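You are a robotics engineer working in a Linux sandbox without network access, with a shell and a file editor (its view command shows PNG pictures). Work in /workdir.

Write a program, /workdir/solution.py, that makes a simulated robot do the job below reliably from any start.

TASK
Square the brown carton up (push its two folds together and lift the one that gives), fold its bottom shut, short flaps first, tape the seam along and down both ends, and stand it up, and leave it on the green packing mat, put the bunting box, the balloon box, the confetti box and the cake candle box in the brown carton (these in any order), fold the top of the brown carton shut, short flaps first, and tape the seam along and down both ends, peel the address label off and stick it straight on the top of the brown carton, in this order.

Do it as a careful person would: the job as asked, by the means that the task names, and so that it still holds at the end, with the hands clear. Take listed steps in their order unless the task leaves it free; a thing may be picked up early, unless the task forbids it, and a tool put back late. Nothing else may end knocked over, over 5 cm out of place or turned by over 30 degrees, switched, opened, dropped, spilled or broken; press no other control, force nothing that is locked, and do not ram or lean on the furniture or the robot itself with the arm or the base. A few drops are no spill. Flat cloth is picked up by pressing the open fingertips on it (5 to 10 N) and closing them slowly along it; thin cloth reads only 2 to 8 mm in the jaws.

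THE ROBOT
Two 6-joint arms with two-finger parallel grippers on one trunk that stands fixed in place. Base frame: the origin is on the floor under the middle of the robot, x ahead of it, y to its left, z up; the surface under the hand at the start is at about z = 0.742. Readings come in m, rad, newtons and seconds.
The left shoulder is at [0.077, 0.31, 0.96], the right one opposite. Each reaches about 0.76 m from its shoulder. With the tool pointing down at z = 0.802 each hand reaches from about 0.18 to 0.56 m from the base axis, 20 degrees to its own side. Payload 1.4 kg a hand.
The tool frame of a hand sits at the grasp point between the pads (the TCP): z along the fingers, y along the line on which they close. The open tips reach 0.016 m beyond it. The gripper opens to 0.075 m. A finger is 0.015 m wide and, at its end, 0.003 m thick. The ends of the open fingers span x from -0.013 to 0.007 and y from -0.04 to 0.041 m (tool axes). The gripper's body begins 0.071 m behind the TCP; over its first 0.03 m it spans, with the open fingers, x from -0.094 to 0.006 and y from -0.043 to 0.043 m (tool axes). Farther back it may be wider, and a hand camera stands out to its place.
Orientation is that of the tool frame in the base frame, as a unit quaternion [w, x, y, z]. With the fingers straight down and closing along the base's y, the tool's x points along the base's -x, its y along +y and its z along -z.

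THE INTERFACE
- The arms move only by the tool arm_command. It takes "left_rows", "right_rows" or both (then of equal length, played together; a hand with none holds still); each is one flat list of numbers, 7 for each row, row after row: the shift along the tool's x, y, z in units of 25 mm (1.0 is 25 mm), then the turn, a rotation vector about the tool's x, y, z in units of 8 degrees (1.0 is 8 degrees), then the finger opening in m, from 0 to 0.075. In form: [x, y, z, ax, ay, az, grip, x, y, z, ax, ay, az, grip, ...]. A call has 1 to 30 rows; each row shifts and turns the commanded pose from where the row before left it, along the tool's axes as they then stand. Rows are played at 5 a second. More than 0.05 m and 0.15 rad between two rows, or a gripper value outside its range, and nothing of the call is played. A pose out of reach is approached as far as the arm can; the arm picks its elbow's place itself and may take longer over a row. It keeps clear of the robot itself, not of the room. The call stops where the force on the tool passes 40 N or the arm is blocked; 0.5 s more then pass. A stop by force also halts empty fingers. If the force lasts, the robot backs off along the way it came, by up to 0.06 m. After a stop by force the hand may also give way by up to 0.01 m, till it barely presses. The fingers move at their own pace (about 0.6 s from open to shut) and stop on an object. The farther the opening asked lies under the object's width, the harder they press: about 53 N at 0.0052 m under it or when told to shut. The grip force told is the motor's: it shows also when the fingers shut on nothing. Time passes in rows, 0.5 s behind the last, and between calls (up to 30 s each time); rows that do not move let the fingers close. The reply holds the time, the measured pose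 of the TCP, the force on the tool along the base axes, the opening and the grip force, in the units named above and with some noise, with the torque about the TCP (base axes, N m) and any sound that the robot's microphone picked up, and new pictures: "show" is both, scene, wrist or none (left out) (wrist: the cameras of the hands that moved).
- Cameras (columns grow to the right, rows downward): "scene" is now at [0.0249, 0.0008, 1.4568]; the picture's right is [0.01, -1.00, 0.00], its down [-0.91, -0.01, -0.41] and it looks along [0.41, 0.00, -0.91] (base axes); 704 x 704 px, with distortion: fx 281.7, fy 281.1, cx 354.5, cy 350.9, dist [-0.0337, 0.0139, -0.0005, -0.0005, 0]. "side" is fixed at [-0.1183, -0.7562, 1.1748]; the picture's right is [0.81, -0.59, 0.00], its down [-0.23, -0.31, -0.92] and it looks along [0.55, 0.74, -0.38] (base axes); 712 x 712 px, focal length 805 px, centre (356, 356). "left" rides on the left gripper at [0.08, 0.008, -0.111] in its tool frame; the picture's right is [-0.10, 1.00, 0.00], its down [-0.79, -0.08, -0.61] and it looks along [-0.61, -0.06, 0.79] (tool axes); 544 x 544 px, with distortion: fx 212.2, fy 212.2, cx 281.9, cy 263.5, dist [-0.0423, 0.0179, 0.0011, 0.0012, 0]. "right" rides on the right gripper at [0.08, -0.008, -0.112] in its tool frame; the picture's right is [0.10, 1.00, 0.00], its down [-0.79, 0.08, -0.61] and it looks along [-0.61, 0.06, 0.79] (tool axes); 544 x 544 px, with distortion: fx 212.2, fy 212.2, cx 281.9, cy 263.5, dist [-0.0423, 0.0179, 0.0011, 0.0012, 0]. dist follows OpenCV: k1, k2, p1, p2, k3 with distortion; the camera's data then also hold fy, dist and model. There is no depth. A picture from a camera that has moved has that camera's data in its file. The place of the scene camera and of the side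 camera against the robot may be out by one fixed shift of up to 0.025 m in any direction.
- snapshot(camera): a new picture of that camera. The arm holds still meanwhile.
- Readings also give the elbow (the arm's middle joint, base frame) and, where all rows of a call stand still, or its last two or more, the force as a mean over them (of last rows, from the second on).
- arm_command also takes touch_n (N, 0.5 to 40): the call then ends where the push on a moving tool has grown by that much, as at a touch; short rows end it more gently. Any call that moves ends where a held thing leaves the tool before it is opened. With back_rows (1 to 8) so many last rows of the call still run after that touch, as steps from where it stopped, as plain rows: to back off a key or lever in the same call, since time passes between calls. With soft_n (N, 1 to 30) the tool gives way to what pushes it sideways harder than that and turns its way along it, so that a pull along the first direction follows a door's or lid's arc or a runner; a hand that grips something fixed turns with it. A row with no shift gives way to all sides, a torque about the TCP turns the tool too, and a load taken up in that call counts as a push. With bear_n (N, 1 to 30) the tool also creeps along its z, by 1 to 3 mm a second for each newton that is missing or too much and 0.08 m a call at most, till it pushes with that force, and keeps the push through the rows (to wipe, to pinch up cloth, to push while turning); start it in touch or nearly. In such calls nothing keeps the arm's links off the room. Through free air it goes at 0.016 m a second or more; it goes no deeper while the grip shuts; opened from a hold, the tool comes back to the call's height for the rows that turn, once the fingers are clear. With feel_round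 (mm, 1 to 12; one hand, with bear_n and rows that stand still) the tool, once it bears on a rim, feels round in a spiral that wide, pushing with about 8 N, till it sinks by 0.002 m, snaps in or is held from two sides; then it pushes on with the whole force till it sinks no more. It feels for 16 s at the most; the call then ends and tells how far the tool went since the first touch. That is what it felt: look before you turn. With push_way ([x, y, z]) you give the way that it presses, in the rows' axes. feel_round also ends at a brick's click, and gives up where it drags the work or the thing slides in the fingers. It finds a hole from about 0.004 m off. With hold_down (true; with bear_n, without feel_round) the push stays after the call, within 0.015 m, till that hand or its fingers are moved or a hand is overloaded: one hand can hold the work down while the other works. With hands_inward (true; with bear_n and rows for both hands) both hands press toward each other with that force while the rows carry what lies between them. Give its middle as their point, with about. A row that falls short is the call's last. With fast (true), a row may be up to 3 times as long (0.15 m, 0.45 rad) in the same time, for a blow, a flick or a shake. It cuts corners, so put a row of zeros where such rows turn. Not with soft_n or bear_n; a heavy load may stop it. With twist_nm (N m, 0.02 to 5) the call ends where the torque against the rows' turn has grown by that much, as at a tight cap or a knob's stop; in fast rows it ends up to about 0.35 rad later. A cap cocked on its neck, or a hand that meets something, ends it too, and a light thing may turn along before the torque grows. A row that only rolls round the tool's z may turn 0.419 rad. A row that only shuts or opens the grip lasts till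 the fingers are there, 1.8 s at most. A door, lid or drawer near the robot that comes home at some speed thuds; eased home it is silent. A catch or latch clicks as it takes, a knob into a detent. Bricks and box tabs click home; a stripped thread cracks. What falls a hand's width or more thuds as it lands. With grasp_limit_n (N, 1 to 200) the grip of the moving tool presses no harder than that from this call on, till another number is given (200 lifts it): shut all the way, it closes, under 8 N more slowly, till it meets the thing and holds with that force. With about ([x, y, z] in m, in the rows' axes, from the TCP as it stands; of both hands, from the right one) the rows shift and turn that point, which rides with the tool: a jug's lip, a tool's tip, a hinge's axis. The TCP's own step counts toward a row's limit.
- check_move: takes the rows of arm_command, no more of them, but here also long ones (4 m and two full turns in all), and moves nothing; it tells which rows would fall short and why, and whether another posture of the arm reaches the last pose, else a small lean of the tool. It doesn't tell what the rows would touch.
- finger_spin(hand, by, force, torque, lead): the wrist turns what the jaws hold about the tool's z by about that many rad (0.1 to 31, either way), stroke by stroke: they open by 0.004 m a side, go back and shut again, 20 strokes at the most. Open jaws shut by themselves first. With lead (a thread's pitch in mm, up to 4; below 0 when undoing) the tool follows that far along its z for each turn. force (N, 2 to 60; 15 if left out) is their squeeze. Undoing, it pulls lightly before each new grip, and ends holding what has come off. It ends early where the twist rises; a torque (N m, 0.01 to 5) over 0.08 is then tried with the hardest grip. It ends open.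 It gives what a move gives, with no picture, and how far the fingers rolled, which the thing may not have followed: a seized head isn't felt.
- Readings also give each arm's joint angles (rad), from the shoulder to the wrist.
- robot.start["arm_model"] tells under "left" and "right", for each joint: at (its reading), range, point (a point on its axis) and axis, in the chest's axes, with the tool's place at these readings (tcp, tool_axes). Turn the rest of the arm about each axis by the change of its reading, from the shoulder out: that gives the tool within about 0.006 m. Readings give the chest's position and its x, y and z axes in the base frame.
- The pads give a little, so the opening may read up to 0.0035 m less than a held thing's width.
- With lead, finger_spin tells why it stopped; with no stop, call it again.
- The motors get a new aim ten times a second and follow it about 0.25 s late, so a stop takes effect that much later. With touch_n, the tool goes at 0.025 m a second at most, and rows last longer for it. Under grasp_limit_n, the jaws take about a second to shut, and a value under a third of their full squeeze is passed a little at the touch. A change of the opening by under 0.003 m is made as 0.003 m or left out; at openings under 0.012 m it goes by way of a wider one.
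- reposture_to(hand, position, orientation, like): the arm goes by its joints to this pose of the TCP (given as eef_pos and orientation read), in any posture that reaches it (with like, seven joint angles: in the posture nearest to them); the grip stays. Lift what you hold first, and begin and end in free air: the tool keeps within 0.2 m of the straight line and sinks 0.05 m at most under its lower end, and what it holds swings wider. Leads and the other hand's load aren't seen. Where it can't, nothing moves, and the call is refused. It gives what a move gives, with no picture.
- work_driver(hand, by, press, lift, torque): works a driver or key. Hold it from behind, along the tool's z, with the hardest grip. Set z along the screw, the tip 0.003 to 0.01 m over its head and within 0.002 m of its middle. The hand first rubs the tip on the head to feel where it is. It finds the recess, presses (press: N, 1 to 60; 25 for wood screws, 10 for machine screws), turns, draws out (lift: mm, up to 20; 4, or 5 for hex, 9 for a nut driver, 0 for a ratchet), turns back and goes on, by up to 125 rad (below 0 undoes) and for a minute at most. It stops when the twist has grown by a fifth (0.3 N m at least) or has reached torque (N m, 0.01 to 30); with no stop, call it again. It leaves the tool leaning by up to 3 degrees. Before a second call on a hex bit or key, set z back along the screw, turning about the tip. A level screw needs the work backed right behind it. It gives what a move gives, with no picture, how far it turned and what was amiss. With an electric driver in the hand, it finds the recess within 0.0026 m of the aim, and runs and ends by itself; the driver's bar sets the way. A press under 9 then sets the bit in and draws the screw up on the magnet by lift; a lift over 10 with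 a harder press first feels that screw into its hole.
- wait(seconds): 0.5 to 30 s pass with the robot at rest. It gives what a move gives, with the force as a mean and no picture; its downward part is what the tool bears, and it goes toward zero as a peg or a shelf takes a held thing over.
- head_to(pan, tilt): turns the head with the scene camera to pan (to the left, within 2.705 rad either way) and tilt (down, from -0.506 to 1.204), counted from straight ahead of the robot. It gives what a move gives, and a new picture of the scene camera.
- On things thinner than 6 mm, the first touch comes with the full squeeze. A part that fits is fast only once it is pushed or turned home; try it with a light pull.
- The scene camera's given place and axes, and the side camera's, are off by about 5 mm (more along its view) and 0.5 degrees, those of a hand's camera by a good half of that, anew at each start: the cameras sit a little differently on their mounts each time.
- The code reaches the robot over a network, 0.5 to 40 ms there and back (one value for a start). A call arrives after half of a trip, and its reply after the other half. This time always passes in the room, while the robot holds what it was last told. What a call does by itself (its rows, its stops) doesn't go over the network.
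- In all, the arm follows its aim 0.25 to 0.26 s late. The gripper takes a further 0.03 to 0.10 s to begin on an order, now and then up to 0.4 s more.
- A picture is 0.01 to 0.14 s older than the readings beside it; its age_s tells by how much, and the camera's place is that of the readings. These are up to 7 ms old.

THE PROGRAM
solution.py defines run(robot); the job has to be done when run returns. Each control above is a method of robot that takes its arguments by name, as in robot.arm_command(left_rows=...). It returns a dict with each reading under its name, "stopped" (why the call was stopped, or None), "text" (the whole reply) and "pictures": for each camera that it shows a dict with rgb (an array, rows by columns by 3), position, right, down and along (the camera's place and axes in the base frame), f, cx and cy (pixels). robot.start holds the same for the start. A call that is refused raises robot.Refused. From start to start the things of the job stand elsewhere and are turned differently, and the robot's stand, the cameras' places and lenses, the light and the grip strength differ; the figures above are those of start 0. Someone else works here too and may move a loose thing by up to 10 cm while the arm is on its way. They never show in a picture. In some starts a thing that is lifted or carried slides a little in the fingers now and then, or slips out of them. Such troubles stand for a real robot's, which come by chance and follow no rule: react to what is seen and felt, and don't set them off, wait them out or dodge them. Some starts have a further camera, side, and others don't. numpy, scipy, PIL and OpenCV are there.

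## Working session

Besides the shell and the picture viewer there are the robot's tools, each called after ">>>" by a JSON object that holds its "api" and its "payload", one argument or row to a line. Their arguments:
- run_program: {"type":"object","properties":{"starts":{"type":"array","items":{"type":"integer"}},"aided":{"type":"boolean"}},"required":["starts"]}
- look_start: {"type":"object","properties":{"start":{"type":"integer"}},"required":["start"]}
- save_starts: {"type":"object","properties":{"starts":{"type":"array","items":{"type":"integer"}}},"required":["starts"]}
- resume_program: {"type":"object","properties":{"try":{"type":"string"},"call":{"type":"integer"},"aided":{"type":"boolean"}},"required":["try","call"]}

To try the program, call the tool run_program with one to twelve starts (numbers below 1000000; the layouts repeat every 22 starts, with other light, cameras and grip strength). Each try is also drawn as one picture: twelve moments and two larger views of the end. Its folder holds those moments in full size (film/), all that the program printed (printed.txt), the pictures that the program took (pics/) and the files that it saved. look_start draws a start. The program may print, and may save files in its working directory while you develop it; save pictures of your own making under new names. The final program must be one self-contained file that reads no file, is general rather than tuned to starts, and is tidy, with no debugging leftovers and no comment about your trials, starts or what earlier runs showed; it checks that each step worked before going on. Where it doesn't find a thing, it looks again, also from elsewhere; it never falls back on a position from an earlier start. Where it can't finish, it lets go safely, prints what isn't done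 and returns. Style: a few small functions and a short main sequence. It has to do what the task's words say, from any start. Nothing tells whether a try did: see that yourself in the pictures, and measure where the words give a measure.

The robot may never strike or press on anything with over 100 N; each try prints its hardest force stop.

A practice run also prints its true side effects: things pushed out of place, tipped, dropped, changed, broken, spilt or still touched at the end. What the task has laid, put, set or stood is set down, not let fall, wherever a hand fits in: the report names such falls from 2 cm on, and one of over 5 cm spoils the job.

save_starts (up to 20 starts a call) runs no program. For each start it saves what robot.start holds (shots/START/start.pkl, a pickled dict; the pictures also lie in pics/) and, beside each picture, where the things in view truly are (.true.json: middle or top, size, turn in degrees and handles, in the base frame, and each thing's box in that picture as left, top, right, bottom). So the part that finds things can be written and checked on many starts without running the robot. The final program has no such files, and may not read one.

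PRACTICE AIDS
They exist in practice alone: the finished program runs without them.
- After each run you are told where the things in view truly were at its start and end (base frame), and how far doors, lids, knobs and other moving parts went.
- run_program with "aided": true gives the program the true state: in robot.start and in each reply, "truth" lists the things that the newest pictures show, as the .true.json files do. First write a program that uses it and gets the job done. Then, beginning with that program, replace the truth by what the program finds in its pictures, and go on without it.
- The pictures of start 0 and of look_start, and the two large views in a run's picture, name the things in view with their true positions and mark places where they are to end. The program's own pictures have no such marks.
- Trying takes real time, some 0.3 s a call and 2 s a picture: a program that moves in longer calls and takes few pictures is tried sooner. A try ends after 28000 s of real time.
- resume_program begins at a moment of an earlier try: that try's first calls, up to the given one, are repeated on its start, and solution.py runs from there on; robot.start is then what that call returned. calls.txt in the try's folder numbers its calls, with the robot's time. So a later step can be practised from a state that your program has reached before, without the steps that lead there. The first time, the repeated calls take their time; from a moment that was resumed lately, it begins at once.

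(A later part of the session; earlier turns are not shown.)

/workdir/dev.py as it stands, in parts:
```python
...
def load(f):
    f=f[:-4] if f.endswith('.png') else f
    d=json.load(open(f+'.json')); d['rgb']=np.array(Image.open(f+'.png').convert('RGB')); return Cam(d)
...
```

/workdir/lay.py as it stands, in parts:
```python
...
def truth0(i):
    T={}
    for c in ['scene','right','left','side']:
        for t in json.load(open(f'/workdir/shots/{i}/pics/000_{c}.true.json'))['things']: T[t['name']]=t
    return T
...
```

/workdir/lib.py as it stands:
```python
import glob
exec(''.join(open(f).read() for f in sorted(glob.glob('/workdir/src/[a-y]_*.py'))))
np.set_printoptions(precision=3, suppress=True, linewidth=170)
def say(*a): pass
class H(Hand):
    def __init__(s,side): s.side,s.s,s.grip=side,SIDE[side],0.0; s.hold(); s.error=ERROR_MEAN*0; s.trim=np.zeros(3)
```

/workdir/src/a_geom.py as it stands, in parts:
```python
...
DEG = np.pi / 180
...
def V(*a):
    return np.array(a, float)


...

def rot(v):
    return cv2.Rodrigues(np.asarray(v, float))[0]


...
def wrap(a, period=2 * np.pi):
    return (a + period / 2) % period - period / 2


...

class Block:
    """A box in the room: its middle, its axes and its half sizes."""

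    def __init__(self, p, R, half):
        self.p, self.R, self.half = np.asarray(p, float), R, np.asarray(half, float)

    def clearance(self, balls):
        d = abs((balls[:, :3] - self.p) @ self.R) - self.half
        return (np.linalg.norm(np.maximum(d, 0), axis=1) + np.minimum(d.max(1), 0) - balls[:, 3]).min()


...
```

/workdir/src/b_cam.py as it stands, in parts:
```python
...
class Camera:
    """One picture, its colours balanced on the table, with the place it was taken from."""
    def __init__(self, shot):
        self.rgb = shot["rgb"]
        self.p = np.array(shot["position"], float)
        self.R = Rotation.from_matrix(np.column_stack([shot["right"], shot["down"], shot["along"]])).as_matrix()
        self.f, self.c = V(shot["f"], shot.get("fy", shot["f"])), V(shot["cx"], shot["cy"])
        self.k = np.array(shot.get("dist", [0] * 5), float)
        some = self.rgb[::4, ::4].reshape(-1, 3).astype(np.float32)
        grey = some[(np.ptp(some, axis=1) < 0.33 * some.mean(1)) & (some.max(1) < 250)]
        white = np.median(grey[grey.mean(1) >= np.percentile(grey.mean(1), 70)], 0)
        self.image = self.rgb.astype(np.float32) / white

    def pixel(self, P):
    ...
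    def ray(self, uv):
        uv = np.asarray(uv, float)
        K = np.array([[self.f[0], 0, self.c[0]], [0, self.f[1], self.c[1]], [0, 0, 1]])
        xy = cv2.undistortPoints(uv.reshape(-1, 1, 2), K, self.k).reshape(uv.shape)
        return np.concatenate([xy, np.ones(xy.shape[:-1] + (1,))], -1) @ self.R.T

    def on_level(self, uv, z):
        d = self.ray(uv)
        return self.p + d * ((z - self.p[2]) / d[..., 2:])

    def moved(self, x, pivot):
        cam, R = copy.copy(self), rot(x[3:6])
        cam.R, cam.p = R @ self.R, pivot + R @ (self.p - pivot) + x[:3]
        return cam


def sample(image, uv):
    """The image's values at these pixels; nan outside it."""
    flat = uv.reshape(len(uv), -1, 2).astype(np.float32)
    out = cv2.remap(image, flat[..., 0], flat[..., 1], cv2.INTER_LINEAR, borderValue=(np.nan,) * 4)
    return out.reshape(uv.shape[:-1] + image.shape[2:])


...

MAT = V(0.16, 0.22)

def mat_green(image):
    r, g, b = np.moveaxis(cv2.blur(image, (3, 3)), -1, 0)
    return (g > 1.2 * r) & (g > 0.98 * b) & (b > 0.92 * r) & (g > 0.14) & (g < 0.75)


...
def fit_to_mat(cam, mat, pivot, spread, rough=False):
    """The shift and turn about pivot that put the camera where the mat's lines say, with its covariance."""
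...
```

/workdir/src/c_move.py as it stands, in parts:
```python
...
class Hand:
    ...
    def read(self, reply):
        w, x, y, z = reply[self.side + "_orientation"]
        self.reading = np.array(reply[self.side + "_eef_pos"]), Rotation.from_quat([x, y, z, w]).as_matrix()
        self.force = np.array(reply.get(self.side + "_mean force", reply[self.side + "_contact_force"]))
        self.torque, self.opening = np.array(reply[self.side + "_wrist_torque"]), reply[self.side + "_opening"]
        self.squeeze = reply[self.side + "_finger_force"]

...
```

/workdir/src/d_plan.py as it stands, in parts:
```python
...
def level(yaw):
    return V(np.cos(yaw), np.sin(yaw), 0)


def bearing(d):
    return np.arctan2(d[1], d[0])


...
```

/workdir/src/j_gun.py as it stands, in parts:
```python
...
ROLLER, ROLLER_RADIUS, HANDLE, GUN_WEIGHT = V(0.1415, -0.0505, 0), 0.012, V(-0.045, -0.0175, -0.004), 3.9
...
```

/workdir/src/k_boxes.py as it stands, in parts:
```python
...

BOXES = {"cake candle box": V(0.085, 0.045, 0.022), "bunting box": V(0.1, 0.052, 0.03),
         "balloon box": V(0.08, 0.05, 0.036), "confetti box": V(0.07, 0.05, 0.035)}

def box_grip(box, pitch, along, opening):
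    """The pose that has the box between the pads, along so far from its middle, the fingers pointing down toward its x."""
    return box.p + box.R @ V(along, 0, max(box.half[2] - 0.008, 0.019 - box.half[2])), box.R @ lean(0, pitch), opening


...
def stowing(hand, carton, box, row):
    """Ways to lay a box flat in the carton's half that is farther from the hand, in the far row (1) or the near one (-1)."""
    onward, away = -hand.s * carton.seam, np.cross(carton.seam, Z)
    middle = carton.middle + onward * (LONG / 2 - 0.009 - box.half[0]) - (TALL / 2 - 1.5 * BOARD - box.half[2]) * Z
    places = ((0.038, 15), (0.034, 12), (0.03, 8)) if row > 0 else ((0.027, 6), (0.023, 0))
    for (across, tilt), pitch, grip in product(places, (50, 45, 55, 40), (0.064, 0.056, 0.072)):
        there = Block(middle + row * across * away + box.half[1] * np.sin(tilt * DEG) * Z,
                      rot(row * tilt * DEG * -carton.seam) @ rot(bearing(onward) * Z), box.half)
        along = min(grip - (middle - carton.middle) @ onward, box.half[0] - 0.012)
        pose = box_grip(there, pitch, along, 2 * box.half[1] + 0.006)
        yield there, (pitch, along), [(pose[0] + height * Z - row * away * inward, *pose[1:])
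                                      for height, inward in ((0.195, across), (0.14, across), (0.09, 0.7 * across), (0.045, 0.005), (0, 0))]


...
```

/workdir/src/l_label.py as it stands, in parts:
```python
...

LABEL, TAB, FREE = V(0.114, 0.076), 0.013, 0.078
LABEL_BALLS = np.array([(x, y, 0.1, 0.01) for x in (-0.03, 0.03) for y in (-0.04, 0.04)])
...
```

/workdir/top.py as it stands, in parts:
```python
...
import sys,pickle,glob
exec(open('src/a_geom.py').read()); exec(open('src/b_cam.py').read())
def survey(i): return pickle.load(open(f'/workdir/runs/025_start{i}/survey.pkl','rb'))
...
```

View /workdir/v/m1.png

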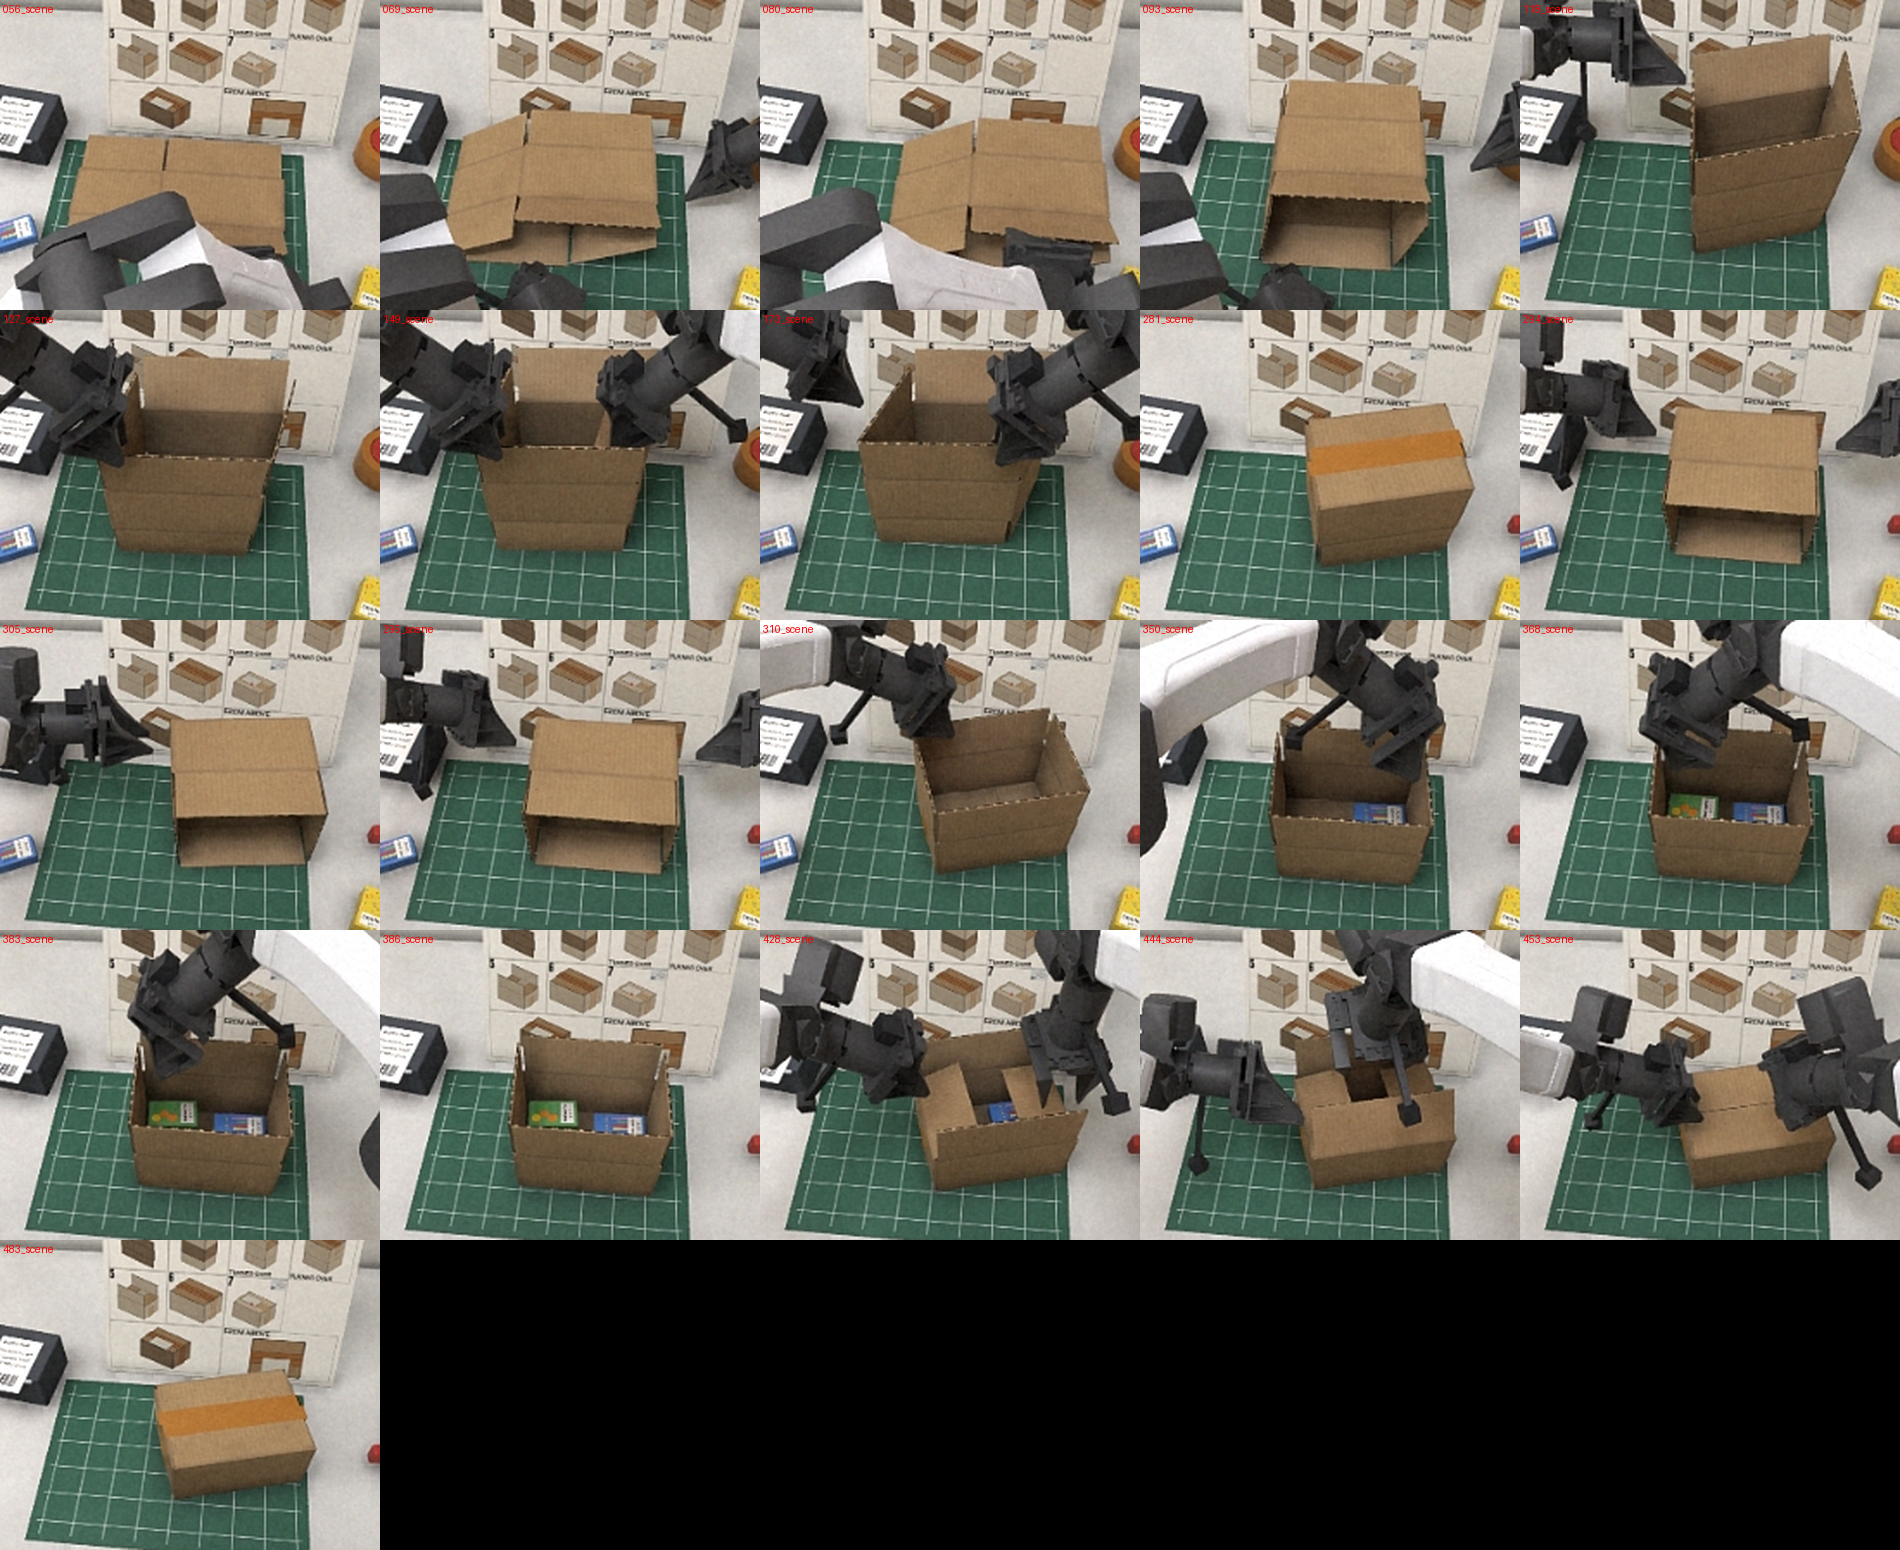

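```bash
cd /workdir && cat > vd.py <<'E'
"dev: survey data"
from lib import *
from lay import truth0
import pickle,glob
def survey(i):
    d=pickle.load(open(glob.glob(f'/workdir/runs/0[26][59]_start{i}/survey.pkl')[0],'rb'))
    return d['shots'],{**truth0(i),**d['truth']}
E
cat > k12.py <<'E'
from vd import *
for i in range(22):
    shots,T=survey(i); cam=Camera(shots[0]); m=V(*T['green packing mat']['top'])
    x,_=fit_to_mat(cam,m,cam.p,np.r_[[0.02]*3,[0.012]*3],rough=True); c=cam.moved(x,cam.p)
    hsv=cv2.cvtColor(cam.image,cv2.COLOR_RGB2HSV); out=[]
    for n in ('brown carton','bunting box','cake candle box','balloon box','confetti box'):
        t=T[n]; u,v=c.pixel(V(*t['centre'])).round().astype(int); p=hsv[v-6:v+7,u-6:u+7].reshape(-1,3); p=p[p[:,1]>0.25]; out.append('%3d %.2f %.2f |'%tuple(np.median(p,0)))
    g=hsv[mat_green(cam.image)]; 
    print('%2d f%d'%(i,cam.f[0]),(x[:3]*1000).round(),(x[3:]/DEG).round(1),*out,'mat %3d %.2f %.2f'%tuple(np.median(g,0)),T.get('leaflet',{}).get('centre',''),T.get('leaflet',{}).get('size','') if i<30 else '', 'G' if 'red tape gun' in T else '')
E
python3 k12.py
```

```text
 0 f281 [14. -1.  0.] [-0.1  0.9  0. ]  31 0.39 0.78 | 332 0.30 1.18 | 219 0.39 0.94 | 118 0.39 0.83 |  49 0.71 1.09 | mat 159 0.37 0.48   
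 1 f300 [-4.  9. -4.] [-0.2  0.2  0.4]  30 0.39 0.81 | 334 0.32 1.21 | 218 0.38 0.93 | 109 0.45 0.90 |  49 0.73 1.16 | mat 160 0.38 0.48   
 2 f297 [-5. 11.  0.] [-0.2 -0.1  0.5]  31 0.39 0.84 | 333 0.29 1.26 | 217 0.48 1.04 | 114 0.39 0.91 |  49 0.67 1.15 | mat 160 0.36 0.53   
 3 f314 [ 9. -5.  8.] [0.2 0.2 0.2]  31 0.39 0.81 | 334 0.30 1.19 | 218 0.39 1.00 | 118 0.39 0.87 |  49 0.65 1.12 | mat 159 0.36 0.50   
 4 f282 [9. 8. 5.] [-0.7 -0.5 -0.3]  31 0.38 0.84 | 335 0.30 1.02 | 218 0.41 1.01 | 107 0.40 0.88 |  49 0.69 1.13 | mat 160 0.40 0.49   
 5 f352 [ 4. 13.  2.] [ 0.1 -0.4 -0.2]  31 0.39 0.77 | 334 0.31 1.15 | 225 0.37 0.86 | 119 0.39 0.82 |  49 0.70 1.07 | mat 160 0.38 0.47   
 6 f298 [-9. -5. -5.] [ 0.4 -0.1 -0.3]  31 0.39 0.83 | 334 0.31 1.24 | 217 0.52 0.98 | 104 0.39 0.90 |  49 0.71 1.19 | mat 159 0.39 0.52   
 7 f283 [-4. -1. -6.] [-0.1  0.1  0.2]  32 0.38 0.80 | 334 0.31 0.86 | 217 0.52 0.95 | 112 0.38 0.84 |  51 0.66 1.12 | mat 160 0.36 0.47   
 8 f329 [  3. -10.   3.] [0.2 0.1 0.1]  31 0.39 0.79 | 334 0.30 1.18 | 221 0.42 0.97 |  63 0.47 0.85 |  49 0.69 1.07 | mat 159 0.37 0.47   
 9 f308 [-11.   6.  -1.] [-0.5  0.5  0.2]  31 0.38 0.81 | 333 0.30 1.21 | 218 0.48 1.02 | 113 0.41 0.89 |  50 0.70 1.12 | mat 159 0.37 0.51   
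10 f273 [18. -2. -4.] [0.1 0.3 0.2]  32 0.38 0.84 | 332 0.30 1.21 | 219 0.43 1.03 | 118 0.39 0.93 |  49 0.68 1.14 | mat 161 0.38 0.49   
11 f357 [6. 6. 4.] [-0.3 -0.  -0.4]  31 0.38 0.81 | 335 0.28 1.22 | 217 0.53 0.95 | 120 0.37 0.85 |  49 0.63 1.10 | mat 160 0.39 0.49   
12 f308 [-11.  -4.   1.] [-0.5  0.4 -0.5]  31 0.39 0.83 | 333 0.30 1.14 | 230 0.32 0.95 |  78 0.39 0.88 |  49 0.70 1.17 | mat 161 0.36 0.51   
13 f354 [ 9. -3.  4.] [-0.6 -0.2  0.5]  32 0.39 0.81 | 333 0.31 1.16 | 218 0.43 1.01 |  99 0.37 0.87 |  50 0.63 1.12 | mat 158 0.36 0.52   
14 f362 [-5. 13.  4.] [ 0.3 -0.1 -0. ]  31 0.40 0.80 | 334 0.32 1.22 | 220 0.47 0.98 | 118 0.39 0.88 |  49 0.71 1.14 | mat 159 0.38 0.50   
15 f288 [10. -1. -5.] [-0.   0.2 -0.1]  30 0.39 0.82 | 335 0.31 1.19 | 219 0.45 0.98 |  83 0.38 0.89 |  49 0.68 1.15 | mat 160 0.37 0.50   
16 f345 [  7. -12.   0.] [-0.5  0.5 -0.4]  31 0.39 0.77 | 332 0.30 1.19 | 217 0.53 0.93 | 107 0.40 0.83 |  49 0.69 1.07 | mat 160 0.38 0.49   
17 f371 [-13.   5.   8.] [-0.  -0.2 -0.5]  31 0.40 0.83 | 334 0.31 1.23 | 238 0.31 0.94 | 116 0.38 0.89 |  49 0.71 1.18 | mat 158 0.37 0.50   
18 f352 [  2.   7. -10.] [-0.2 -0.5 -0.7]  31 0.39 0.80 | 332 0.29 1.26 | 218 0.46 1.00 | 111 0.44 0.89 |  49 0.70 1.10 | mat 159 0.37 0.49   G
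19 f362 [-12.   8.   7.] [-0.   0.  -0.6]  32 0.41 0.79 | 335 0.30 1.22 | 226 0.35 0.87 |  65 0.55 0.89 |  49 0.72 1.11 | mat 155 0.37 0.48   G
20 f311 [ 6. -3.  7.] [ 0.1  0.3 -0.6]  31 0.39 0.76 | 334 0.31 1.17 | 237 0.34 0.92 |  62 0.51 0.81 |  50 0.65 1.03 | mat 160 0.36 0.47   
21 f308 [2. 3. 3.] [ 0.1 -0.5 -0.2]  30 0.39 0.79 | 335 0.32 1.20 | 220 0.47 0.98 |  71 0.45 0.88 |  49 0.72 1.13 | mat 158 0.37 0.48   
```

```bash
cd /workdir && python3 - <<'E'
import re
s=open('src/a_geom.py').read()
s=s.replace('''def rot(v):''','''def cross(a, b):
    if a.ndim > 1 or b.ndim > 1:
        return np.cross(a, b)
    return V(a[1] * b[2] - a[2] * b[1], a[2] * b[0] - a[0] * b[2], a[0] * b[1] - a[1] * b[0])


def rot(v):''')
head,tail=s.split('def rot(v):')
tail=tail.replace('np.cross(','cross(')
tail=tail.replace('''    def clearance(self, balls):''','''    def points(self, shares):
        return self.p + (shares * self.half) @ self.R.T

    def clearance(self, balls):''')
tail=tail.replace('''class Block:''','''CORNERS = np.array(list(product((-1.0, 1.0), repeat=3)))


class Block:''')
open('src/a_geom.py','w').write(head+'def rot(v):'+tail)
import glob
for f in glob.glob('src/[b-y]_*.py'):
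    t=open(f).read().replace('np.cross(','cross('); open(f,'w').write(t)
E
cat > src/f_see.py <<'E'


# ---------------------------------------------------------------- fitting models to a picture

HUES = {"carton": (15, 41, 0.2), "red": (345, 372, 0.42), "bunting box": (315, 350, 0.14), "cake candle box": (200, 240, 0.25),
        "balloon box": (85, 142, 0.18), "confetti box": (43, 62, 0.35)}
EDGES = np.array([a + (b - a) * np.linspace(0, 1, 13)[:, None] for a, b in product(CORNERS, CORNERS) if (b - a).sum() == abs(b - a).sum() == 2])


class View:
    """What a picture shows of colours and edges, but for the parts that the given balls hide."""

    def __init__(self, cam, hiding=()):
        self.cam, hidden = cam, np.zeros(cam.image.shape[:2], np.uint8)
        self.hue, self.strength, self.light = cv2.split(cv2.cvtColor(cv2.GaussianBlur(cam.image, (0, 0), 0.6), cv2.COLOR_RGB2HSV))
        for *p, radius in hiding:
            depth = (p - cam.p) @ cam.R[:, 2]
            if depth > 0.15:
                cv2.circle(hidden, cam.pixel(p).astype(int).tolist(), int(cam.f[0] * (radius + 0.012) / depth * 1.2), 1, -1)
        self.dark = (self.light < 0.45) & ((self.strength < 0.3) | (self.hue > 180))
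        self.bare = hidden == 0
        shade = np.log(cv2.GaussianBlur(cam.image, (0, 0), 0.7) + 0.1)
        steep = np.hypot(cv2.Sobel(shade, -1, 1, 0), cv2.Sobel(shade, -1, 0, 1)).mean(2) / 8
        self.edges = (steep / (steep + 0.08) - 0.2).astype(np.float32) * self.bare

    def coloured(self, name):
        if name == "dark":
            return self.dark & self.bare
        low, high, least = HUES[name]
        return ((self.hue - low) % 360 < high - low) & (self.strength > least) & ~self.dark & self.bare

    def patch(self, name, zone):
        """The convex outline, filled, of the largest patch of this colour within the zone, or None."""
        mask = self.coloured(name) & zone
        count, parts = cv2.connectedComponents(cv2.morphologyEx(mask.astype(np.uint8), cv2.MORPH_CLOSE, np.ones((5, 5))))
        sizes = np.bincount(parts[mask], minlength=count + 1)
        if sizes.max() < 40:
            return None
        outline = cv2.convexHull(cv2.findNonZero((parts == sizes.argmax()).astype(np.uint8)))
        return cv2.fillConvexPoly(np.zeros(mask.shape, np.uint8), outline, 1) > 0

    def votes(self, mask, unknown=False):
        return (np.where(mask, 1, -1) * (self.bare & ~(unknown & ~mask))).astype(np.float32)

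    def cover(self, votes, solids):
        """The sum of the votes under the outlines of these convex solids."""
        outlines = [cv2.convexHull((self.cam.pixel(points) * 16).clip(-1e5, 1e5).astype(np.int32)) for points in solids]
        every = np.vstack(outlines)[:, 0] // 16
        (left, top), (right, bottom) = np.maximum(every.min(0) - 1, 0), every.max(0).clip(0) + 3
        votes = votes[top:bottom, left:right]
        canvas = np.zeros(votes.shape, np.uint8)
        for outline in outlines if votes.size else ():
            cv2.fillConvexPoly(canvas, outline - np.int32([left, top]) * 16, 255, cv2.LINE_AA, 4)
        return float((canvas * votes).sum()) / 255

    def along_edges(self, blocks):
        """How well the edges of these blocks, as far as they don't hide each other, lie on the picture's edges."""
        P = np.concatenate([block.points(EDGES[block.half.repeat(1)[abs(EDGES[:, 0] - EDGES[:, 1]).argmax(1)] > 0.005]) for block in blocks])
        uv, rays = self.cam.pixel(P), ((P[:, 1:] + P[:, :-1]) / 2 - self.cam.p).reshape(-1, 3)
        seen = np.ones(len(rays), bool)
        for block in blocks:
            d, eye = block.R.T @ rays.T + 1e-9, ((self.cam.p - block.p) @ block.R)[:, None]
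            middle, half = -eye / d, block.half[:, None] / abs(d)
            enter = (middle - half).max(0)
            seen &= (enter > (middle + half).min(0)) | (enter > 0.999)
        values = np.nan_to_num(sample(self.edges, (uv[:, 1:] + uv[:, :-1]) / 2)) * np.linalg.norm(np.diff(uv, axis=1), axis=2)
        return float(values.ravel() @ seen)

    def match(self, votes, blocks, weight=4):
        return self.cover(votes, [block.points(CORNERS) for block in blocks]) + weight * self.along_edges(blocks)


def search(score, spread, rounds=24, count=40):
    """The numbers, within some spreads of zero, that score best: each round draws new ones round the last round's best."""
    chance, mean, cov = np.random.default_rng(0), np.zeros(len(spread)), np.diag(np.square(spread))
    for _ in range(rounds):
        tries = np.vstack([mean, chance.multivariate_normal(mean, cov, count)])
        best = tries[np.argsort([-score(x) for x in tries])[:count // 5]]
        mean, cov = best.mean(0), 0.6 * cov + 0.4 * (best - mean).T @ (best - mean) / len(best)
    return mean


def best_place(view, mask, height, score, yaws):
    """The point at this height and the axes that score best, starting from the middle of the mask."""
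    p = view.cam.on_level(np.argwhere(mask).mean(0)[::-1], height)
    yaw = max(yaws * DEG, key=lambda yaw: score(p, rot(yaw * Z)))
    x = search(lambda x: score(p + (x[0], x[1], 0), rot((yaw + x[2]) * Z)), (0.008, 0.008, 0.12), 16, 30)
    return p + (x[0], x[1], 0), rot((yaw + x[2]) * Z)


# ---------------------------------------------------------------- finding the things

BOXES = {"cake candle box": V(0.085, 0.045, 0.022), "bunting box": V(0.1, 0.052, 0.03),
         "balloon box": V(0.08, 0.05, 0.036), "confetti box": V(0.07, 0.05, 0.035)}
FEEDER, GUN_SIZE = V(0.118, 0.12, 0.075), V(0.307, 0.125, 0.058)
RING = np.array([(np.cos(a), np.sin(a), z) for a in np.arange(20) * np.pi / 10 for z in (-1, 1)])


def table_zone(cam, mat, low=(-0.22, -0.66), high=(0.42, 0.66)):
    """The pixels that show this part of the table."""
    rows, columns = cam.image.shape[:2]
    rays = cam.ray(np.stack(np.meshgrid(np.arange(2.0, columns, 4), np.arange(2.0, rows, 4)), -1))
    P = (cam.p + rays * (mat[2] - cam.p[2]) / np.minimum(rays[..., 2:], -1e-3) - mat)[..., :2]
    return cv2.resize(((P > low) & (P < high)).all(2).astype(np.uint8), (columns, rows), interpolation=cv2.INTER_NEAREST) > 0


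def find_mat(cam):
    """The middle of the mat's top, going by the camera's given place."""
    green = cv2.morphologyEx(mat_green(cam.image).astype(np.uint8), cv2.MORPH_OPEN, np.ones((2, 2)))
    P = cam.on_level(np.argwhere(green & table_zone(cam, V(0.5, 0, TABLE_TOP), (-0.3, -0.45), (0.35, 0.45)))[:, ::-1] * 1.0, MAT_TOP)
    P = P[(abs(P - np.median(P, 0))[:, :2] < 2 * MAT).all(1)]
    return np.percentile(P, (0.5, 99.5), axis=0).mean(0) if len(P) > 300 else None


def find_block(view, colour, size, zone):
    """The block of this size and colour that lies on the table, or None."""
    mask = view.patch(colour, zone)
    if mask is None:
        return None
    votes = view.votes(mask, view.dark)
    p, R = best_place(view, mask, TABLE_TOP + size[2] / 2, lambda p, R: view.match(votes, [Block(p, R, size / 2)]), np.arange(-90, 90, 15))
    corners = [Block(p, R, size / 2).points(CORNERS)]
    view.quality = view.cover(votes, corners) / max(view.cover(abs(votes), corners), mask.sum())  # DEV
    return Block(p, R, size / 2) if view.cover(votes, corners) > 0.55 * max(view.cover(abs(votes), corners), mask.sum()) else None


def find_gun(view, zone):
    """The gun as it lies on its side, found by its red handle and hub and its roll of tape, or None."""
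    red, origin = view.coloured("red") & zone, V(-0.03, -0.008, 0)
    red = cv2.morphologyEx(red.astype(np.uint8), cv2.MORPH_OPEN, np.ones((3, 3))) > 0
    if red.sum() < 100:
        return None
    reds, wholes = view.votes(view.coloured("red"), view.dark), view.votes(view.coloured("red") | view.coloured("carton"), view.dark)

    def score(p, R):
        handle, hub, roll = [p + (points - origin) @ R.T for points in GUN_PARTS]
        return view.cover(reds, [handle, hub]) + view.cover(wholes, [handle, roll])

    p, R = best_place(view, red, TABLE_TOP + GUN_SIZE[2] / 2, score, np.arange(-180, 180, 12))
    view.quality = score(p, R) / red.sum()  # DEV
    return Block(p - R @ origin, R, GUN_SIZE / 2) if score(p, R) > 1.5 * red.sum() else None


GUN_PARTS = (CORNERS * (0.062, 0.012, 0.015) + (-0.0915, -0.0175, -0.004), RING * (0.038, 0.038, 0) + (0.04, 0.008, 0.021),
             RING * (0.0545, 0.0545, 0.025) + (0.04, 0.008, -0.004))
E
sed -i 's/^MAT = V(0.16, 0.22)/MAT, MAT_TOP, TABLE_TOP = V(0.16, 0.22), 0.742, 0.74/' src/b_cam.py
python3 - <<'E'
s=open('/workdir/src/k_boxes.py').read()
i=s.index('BOXES = {'); j=s.index('def box_grip')
open('/workdir/src/k_boxes.py','w').write(s[:i]+s[j:])
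E
cat > k13.py <<'E'
from vd import *
import time
E={}; ims=[]
for i in range(22):
    shots,T=survey(i); cam=Camera(shots[0]); m=V(*T['green packing mat']['top']); m0=find_mat(cam)
    x,_=fit_to_mat(cam,m,cam.p,np.r_[[0.02]*3,[0.012]*3],rough=True); c=cam.moved(x,cam.p)
    v=View(c); zone=table_zone(c,m); out=[]; t0=time.time(); im=cv2.resize(cam.rgb,None,fx=3,fy=3,interpolation=cv2.INTER_CUBIC)
    def draw(P,col=(0,255,255)): cv2.polylines(im,[cv2.convexHull(((c.pixel(P)*3+1)*16).astype(np.int32))],True,col,1,cv2.LINE_AA,4)
    for n in BOXES:
        b=find_block(v,n,BOXES[n],zone); t=T[n]; yaw=t['yaw']+(90 if t['size'][0]<t['size'][1] else 0)
        if b is None: out.append('NONE %.2f'%v.quality); continue
        e=np.r_[(b.p-t['centre'])[:2]*1000,wrap(bearing(b.R[:,0])/DEG-yaw,180)]; E.setdefault(n,[]).append(np.r_[e,v.quality])
    b=find_block(v,'dark',FEEDER,table_zone(c,m,(-0.15,0),(0.42,0.66))); t=T['address label']; yaw=t['yaw']+90
    if b is None: out.append('no feeder %.2f'%v.quality)
    else: E.setdefault('feeder',[]).append(np.r_[(b.p-0.026*level(yaw*DEG)-t['centre'])[:2]*1000,wrap(bearing(b.R[:,0])/DEG-yaw,90),v.quality]); draw(b.points(CORNERS))
    g=find_gun(v,zone)
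    if g is None: out.append('no gun %.2f'%v.quality)
    else:
        out.append('gun %s %.1f q%.2f'%(g.p[:2]-m[:2],bearing(g.R[:,0])/DEG,v.quality)); out.append(str([T['red tape gun']['centre'],g.p,T['red tape gun']['yaw']]) if 'red tape gun' in T else '')
        for P in GUN_PARTS: draw(g.p+P@g.R.T)
        draw(g.p+(RING*(0.012,0.012,0.025)+ROLLER)@g.R.T)
        u,w=(c.pixel(g.p)*3).astype(int); ims.append(im[w-200:w+200,u-200:u+200])
    print(i,((m0-m)*1000).round(),*out,'%.1fs'%(time.time()-t0))
for n,e in E.items(): e=np.array(e); print(n,len(e),'mean',e.mean(0),'sd',e.std(0),'max',abs(e).max(0),'minq %.2f'%e[:,3].min())
cv2.imwrite('v/m1.png',np.hstack([ims[k] for k in (5,14,18,19)])[...,::-1])
E
python3 k13.py
```

```text
0 [ -6. -24.   0.] gun [ 0.116 -0.389] -8.4 q2.46  0.8s
1 [  7. -58.   0.] gun [ 0.142 -0.397] 5.2 q2.36  0.8s
2 [ -6. -58.   0.] no feeder 0.36 gun [ 0.085 -0.394] 17.7 q2.35  0.7s
3 [-13. -54.   0.] gun [ 0.181 -0.377] 14.3 q2.40  0.8s
4 [-25. -64.   0.] gun [ 0.138 -0.335] 4.7 q2.35  0.8s
5 [-16. -45.   0.] gun [ 0.14  -0.385] 8.3 q2.39  0.7s
6 [  6. -49.   0.] no feeder 0.10 gun [ 0.163 -0.371] 5.4 q2.44  0.8s
7 [  6. -88.   0.] gun [ 0.134 -0.381] 12.6 q2.40  0.7s
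8 [ -6. -50.   0.] gun [ 0.167 -0.379] -7.3 q2.39  0.8s
9 [ 16. -33.   0.] gun [ 0.127 -0.399] -9.0 q2.39  0.8s
10 [-14. -34.   0.] gun [ 0.172 -0.376] -7.9 q2.44  0.8s
11 [-12. -36.   0.] no feeder 0.30 gun [ 0.148 -0.346] 8.7 q2.46  0.8s
12 [ 13. -16.   0.] no feeder 0.09 gun [ 0.141 -0.37 ] 6.6 q2.41  0.8s
13 [-18. -23.   0.] no feeder -0.02 gun [ 0.134 -0.392] -5.7 q2.48  0.8s
14 [ -2. -58.   0.] gun [ 0.139 -0.393] 8.0 q2.38  0.8s
15 [ -7. -28.   0.] gun [ 0.147 -0.337] 6.0 q2.31  0.8s
16 [ -2. -17.   0.] gun [ 0.189 -0.372] -3.1 q2.46  0.7s
17 [ -1. -34.   0.] gun [ 0.128 -0.392] 10.6 q2.43  0.7s
18 [ -9. -54.   0.] gun [ 0.142 -0.388] 28.2 q2.41 [[0.573, -0.387, 0.769], array([ 0.577, -0.388,  0.769]), 29.0] 0.8s
19 [  4. -12.   0.] gun [ 0.129 -0.404] 17.1 q2.44 [[0.561, -0.453, 0.769], array([ 0.564, -0.454,  0.769]), 18.0] 0.7s
20 [-17. -32.   0.] gun [ 0.163 -0.379] 4.3 q2.37  0.8s
21 [-17. -63.   0.] gun [ 0.119 -0.335] 18.0 q2.31  0.8s
cake candle box 22 mean [0.546 0.694 0.258 0.804] sd [0.664 0.375 0.775 0.063] max [2.177 1.303 1.861 0.926] minq 0.59
bunting box 22 mean [0.241 0.231 0.081 0.849] sd [0.445 0.428 0.756 0.045] max [1.24  0.904 1.556 0.903] minq 0.73
balloon box 22 mean [ 1.099 -0.305 -0.145  0.77 ] sd [0.552 0.607 1.343 0.087] max [2.583 1.432 2.986 0.913] minq 0.59
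confetti box 22 mean [ 0.621 -0.155  0.235  0.742] sd [0.534 0.826 2.025 0.083] max [1.533 1.714 2.951 0.854] minq 0.56
feeder 17 mean [ 0.548 -1.912 -0.337  0.681] sd [3.96  3.909 8.32  0.053] max [10.346 13.984 23.481  0.771] minq 0.55
```

View /workdir/v/m1.png

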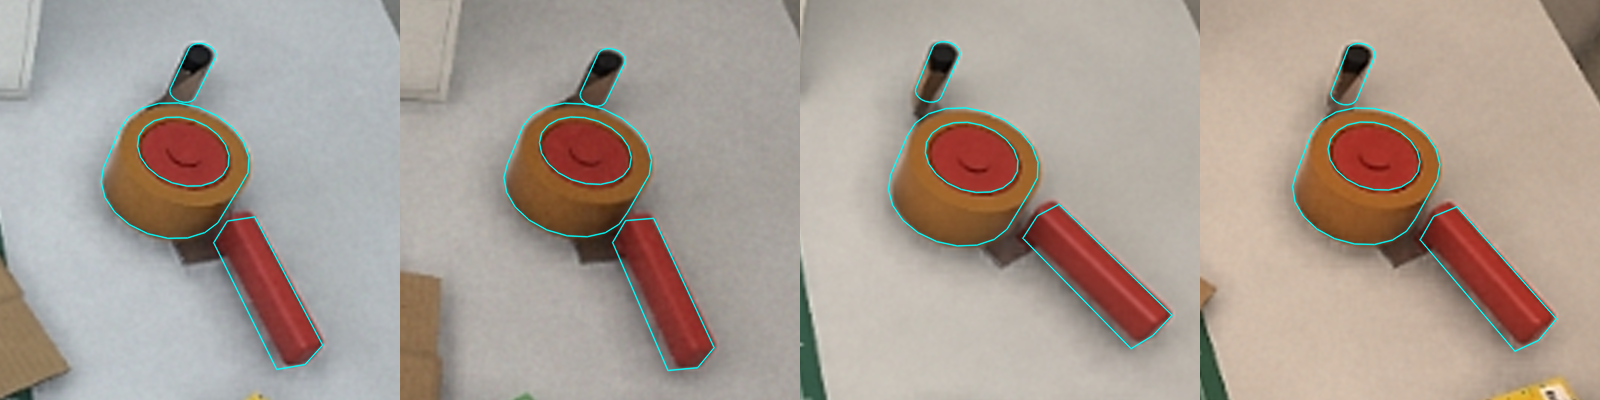

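```bash
cd /workdir && cat > k14.py <<'E'
from vd import *
ims=[]
for i in (2,6,11,12,13,7):
    shots,T=survey(i); cam=Camera(shots[0]); v=View(cam); u,w=cam.pixel(V(*T['address label']['centre'])).astype(int)
    a=cam.rgb[w-50:w+50,u-50:u+50]; d=v.dark[w-50:w+50,u-50:u+50]
    ims.append(cv2.resize(np.vstack([a,np.dstack([d*255]*3).astype(np.uint8)]),None,fx=3,fy=3,interpolation=cv2.INTER_NEAREST))
    L=v.light[w-25:w+25,u-25:u+25]; print(i,np.percentile(L,[2,10,20,30,40]))
cv2.imwrite('v/m1.png',np.hstack(ims)[...,::-1])
# calibrate the gun's parts
data=[]
for i,(x,y,yaw) in {7:(0.564,-0.331,14),18:(0.573,-0.387,29),19:(0.561,-0.453,18)}.items():
    shots,T=survey(i); m=V(*T['green packing mat']['top'])
    for sh in shots:
        cam=Camera(sh); f=fit_to_mat(cam,m,cam.p,np.r_[[0.02]*3,[0.012]*3],rough=True); v=View(cam.moved(f[0],cam.p))
        data.append((v,v.votes(v.coloured('red'),v.dark),v.votes(v.coloured('red')|v.coloured('carton'),v.dark),V(x,y,0.769),rot(yaw*DEG*Z)))
x0=V(0.062,0.012,0.015,-0.0915,-0.0175,0, 0.038,0.04,0.008,0.025, 0.0545,0.025,0)
def parts(x): return CORNERS*x[:3]+x[3:6], RING*(x[6],x[6],0)+x[7:10], RING*(x[10],x[10],x[11])+(x[7],x[8],x[12])
def sc(d):
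    s=0
    for v,r,w,p,R in data:
        h,u,o=[p+P@R.T for P in parts(x0+d)]; s+=v.cover(r,[h,u])+v.cover(w,[h,o])
    return s
print((x0+search(sc,[0.002]*13,40,60)).round(4).tolist())
E
python3 k14.py
```

```text
2 [0.196 0.29  0.458 0.58  0.897]
6 [0.229 0.286 0.463 0.488 0.77 ]
11 [0.263 0.422 0.458 0.745 1.029]
12 [0.221 0.248 0.376 0.477 0.671]
13 [0.233 0.459 0.48  0.565 0.897]
7 [0.205 0.254 0.444 0.493 0.804]
[0.0624, 0.0084, 0.0127, -0.088, -0.0146, 0.0046, 0.0337, 0.0363, 0.0106, 0.0264, 0.0536, 0.0237, 0.0033]
```

View /workdir/v/m1.png

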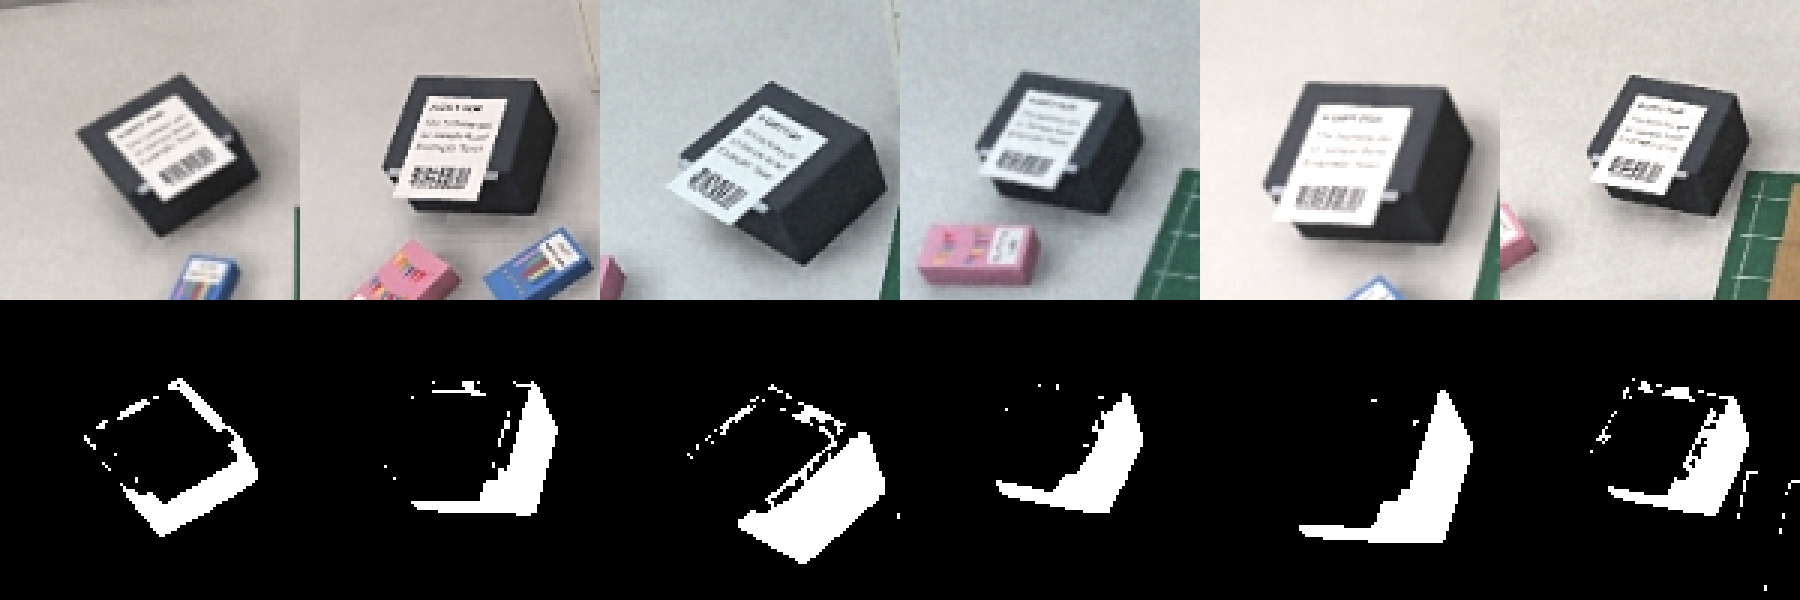

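```bash
cd /workdir && python3 - <<'E'
s=open('src/b_cam.py').read()
s=s.replace("np.percentile(grey.mean(1), 70)","np.percentile(grey.mean(1), 85)")
open('src/b_cam.py','w').write(s)
s=open('src/f_see.py').read()
s=s.replace('''"balloon box": (85, 142, 0.18), "confetti box": (43, 62, 0.35)}''','''"balloon box": (85, 142, 0.18), "confetti box": (43, 62, 0.35), "mat": (146, 178, 0.22)}''')
s=s.replace('''(self.light < 0.45) & ((self.strength < 0.3) | (self.hue > 180))''','''(self.light < 0.53) & (self.strength < np.where(abs(self.hue - 235) < 45, 0.38, 0.15))''')
s=s.replace("block.half.repeat(1)[","block.half[")
s=s[:s.index('def find_mat')]+'''def find_mat(cam):
    """The middle of the mat's top, going by the camera's given place, or None."""
    mask = View(cam).coloured("mat") & table_zone(cam, V(0.5, 0, TABLE_TOP), (-0.3, -0.45), (0.35, 0.45))
    P = cam.on_level(np.argwhere(cv2.erode(mask.astype(np.uint8), np.ones((2, 2))))[:, ::-1] - 0.5, MAT_TOP) if mask.sum() > 800 else []
    return np.percentile(P, (0.5, 99.5), axis=0).mean(0) if len(P) > 300 else None


def find_block(view, colour, size, zone, yaws=np.arange(-90, 90, 15), more=lambda block: []):
    """The block of this size and colour that lies on the table, or None; more gives further blocks that show their edges with it."""
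    mask = view.patch(colour, zone)
    if mask is None:
        return None
    votes = view.votes(mask, view.dark)

    def score(p, R):
        block = Block(p, R, size / 2)
        return view.cover(votes, [block.points(CORNERS)]) + 4 * view.along_edges([block, *more(block)])

    block = Block(*best_place(view, mask, TABLE_TOP + size[2] / 2, score, yaws), size / 2)
    shown, agreed = (view.cover(v, [block.points(CORNERS)]) for v in (abs(votes), votes))
    view.quality = agreed / max(shown, mask.sum())  # DEV
    return block if agreed > 0.4 * max(shown, mask.sum()) else None


def label_on(feeder):
    return Block(feeder.points(V(-0.44, 0, 1.01)), feeder.R, V(*LABEL / 2, 0.0002))


def find_feeder(view, zone):
    """The label feeder, its x along the label from the end that stands out, or None."""
    return find_block(view, "dark", FEEDER, zone, np.arange(-180, 180, 4), lambda feeder: [label_on(feeder)])


def find_gun(view, zone):
    """The gun as it lies on its side, found by its red handle and hub and its roll of tape, or None."""
    red, origin = view.coloured("red") & zone, V(-0.03, -0.003, 0.012)
    red = cv2.morphologyEx(red.astype(np.uint8), cv2.MORPH_OPEN, np.ones((3, 3))) > 0
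    if red.sum() < 100:
        return None
    reds, wholes = view.votes(view.coloured("red"), view.dark), view.votes(view.coloured("red") | view.coloured("carton"), view.dark)

    def score(p, R):
        handle, hub, roll = [p + (points - origin) @ R.T for points in GUN_PARTS]
        return view.cover(reds, [handle, hub]) + view.cover(wholes, [handle, roll])

    p, R = best_place(view, red, TABLE_TOP + GUN_SIZE[2] / 2 + origin[2], score, np.arange(-180, 180, 12))
    view.quality = score(p, R) / red.sum()  # DEV
    return Block(p - R @ origin, R, GUN_SIZE / 2) if score(p, R) > 1.5 * red.sum() else None


def find_board(view, mat):
    """The board that leans behind the mat, placed by its brown drawings; without them, the room where it could be."""
    drawings = view.coloured("carton") & table_zone(view.cam, mat, (0.18, -0.35), (1.2, 0.35))
    _, parts, stats, _ = cv2.connectedComponentsWithStats(drawings.astype(np.uint8))
    pixels = np.argwhere(drawings & (stats[parts, cv2.CC_STAT_AREA] < (0.08 * view.cam.f[0]) ** 2))
    view.pixels = pixels  # DEV
'''
s=s.replace('''FEEDER, GUN_SIZE = V(0.118, 0.12, 0.075), V(0.307, 0.125, 0.058)
RING = np.array([(np.cos(a), np.sin(a), z) for a in np.arange(20) * np.pi / 10 for z in (-1, 1)])
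''','''FEEDER, LABEL, GUN_SIZE = V(0.118, 0.12, 0.075), V(0.114, 0.076), V(0.307, 0.125, 0.058)
RING = np.array([(np.cos(a), np.sin(a), z) for a in np.arange(20) * np.pi / 10 for z in (-1, 1)])
GUN_PARTS = (CORNERS * (0.0624, 0.009, 0.013) + (-0.088, -0.0146, 0.0046), RING * (0.034, 0.034, 0) + (0.0363, 0.0106, 0.0264),
             RING * (0.0536, 0.0536, 0.024) + (0.0363, 0.0106, 0.0033))
''')
open('src/f_see.py','w').write(s)
s=open('src/l_label.py').read()
s=s.replace("LABEL, TAB, FREE = V(0.114, 0.076), 0.013, 0.078","TAB, FREE = 0.013, 0.078")
open('src/l_label.py','w').write(s)
s=open('k13.py').read()
s=s.replace("find_block(v,'dark',FEEDER,table_zone(c,m,(-0.15,0),(0.42,0.66)))","find_feeder(v,table_zone(c,m,(-0.15,0),(0.42,0.66)))").replace("(b.p-0.026*level(yaw*DEG)-t['centre'])","(label_on(b).p-t['centre'])").replace("-yaw,90)","-yaw,360)")
s=s.replace("out.append('gun %s %.1f q%.2f'%(g.p[:2]-m[:2],bearing(g.R[:,0])/DEG,v.quality)); ","").replace("[T['red tape gun']['centre'],g.p,T['red tape gun']['yaw']]","[T['red tape gun']['centre'],g.p,T['red tape gun']['yaw'],bearing(g.R[:,0])/DEG]")
s=s.replace("((m0-m)*1000).round(),","((m0-m+x[:3])*1000).round(),").replace("    print(i,","    if ''.join(out) or abs(m0-m+x[:3]).max()>0.012: print(i,")
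s=s.replace("    g=find_gun","    find_board(v,m); k=cam.rgb.copy(); k[tuple(v.pixels.T)]=(255,0,255); u,w=c.pixel(m+V(0.25,0,0.12)).astype(int); B.append(cv2.resize(k[max(w-100,0):w+100,u-130:u+130],(390,300)))\n    g=find_gun").replace("ims=[]","ims=[]; B=[]")
s=s.replace("np.hstack([ims[k] for k in (5,14,18,19)])","np.vstack([np.hstack(B[k:k+4]) for k in (4,16)])")
open('k13.py','w').write(s)
E
python3 k13.py
```

```text
0 [15.  2.  0.]  0.8s
4 [-13.  10.   5.]  0.8s
16 [ 8. 13.  0.]  0.8s
18 [ -4.   8. -10.] [[0.573, -0.387, 0.769], array([ 0.573, -0.387,  0.769]), 29.0, np.float64(29.15500110073728)] 0.9s
19 [-6.  5.  7.] [[0.561, -0.453, 0.769], array([ 0.561, -0.453,  0.769]), 18.0, np.float64(18.09349952966933)] 0.9s
cake candle box 22 mean [0.621 0.714 0.271 0.794] sd [0.627 0.399 0.8   0.063] max [2.12  1.462 1.963 0.911] minq 0.58
bunting box 22 mean [0.288 0.275 0.016 0.859] sd [0.405 0.477 0.749 0.033] max [1.242 1.031 1.359 0.907] minq 0.75
balloon box 22 mean [ 1.056 -0.248 -0.202  0.77 ] sd [0.51  0.606 1.336 0.091] max [2.144 1.274 2.54  0.901] minq 0.58
confetti box 22 mean [ 0.603 -0.188  0.29   0.75 ] sd [0.544 0.827 2.128 0.08 ] max [1.592 1.605 3.239 0.862] minq 0.59
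feeder 22 mean [-0.017 -0.018 -0.526  0.738] sd [0.538 0.527 1.276 0.03 ] max [1.309 1.074 3.076 0.797] minq 0.68
```

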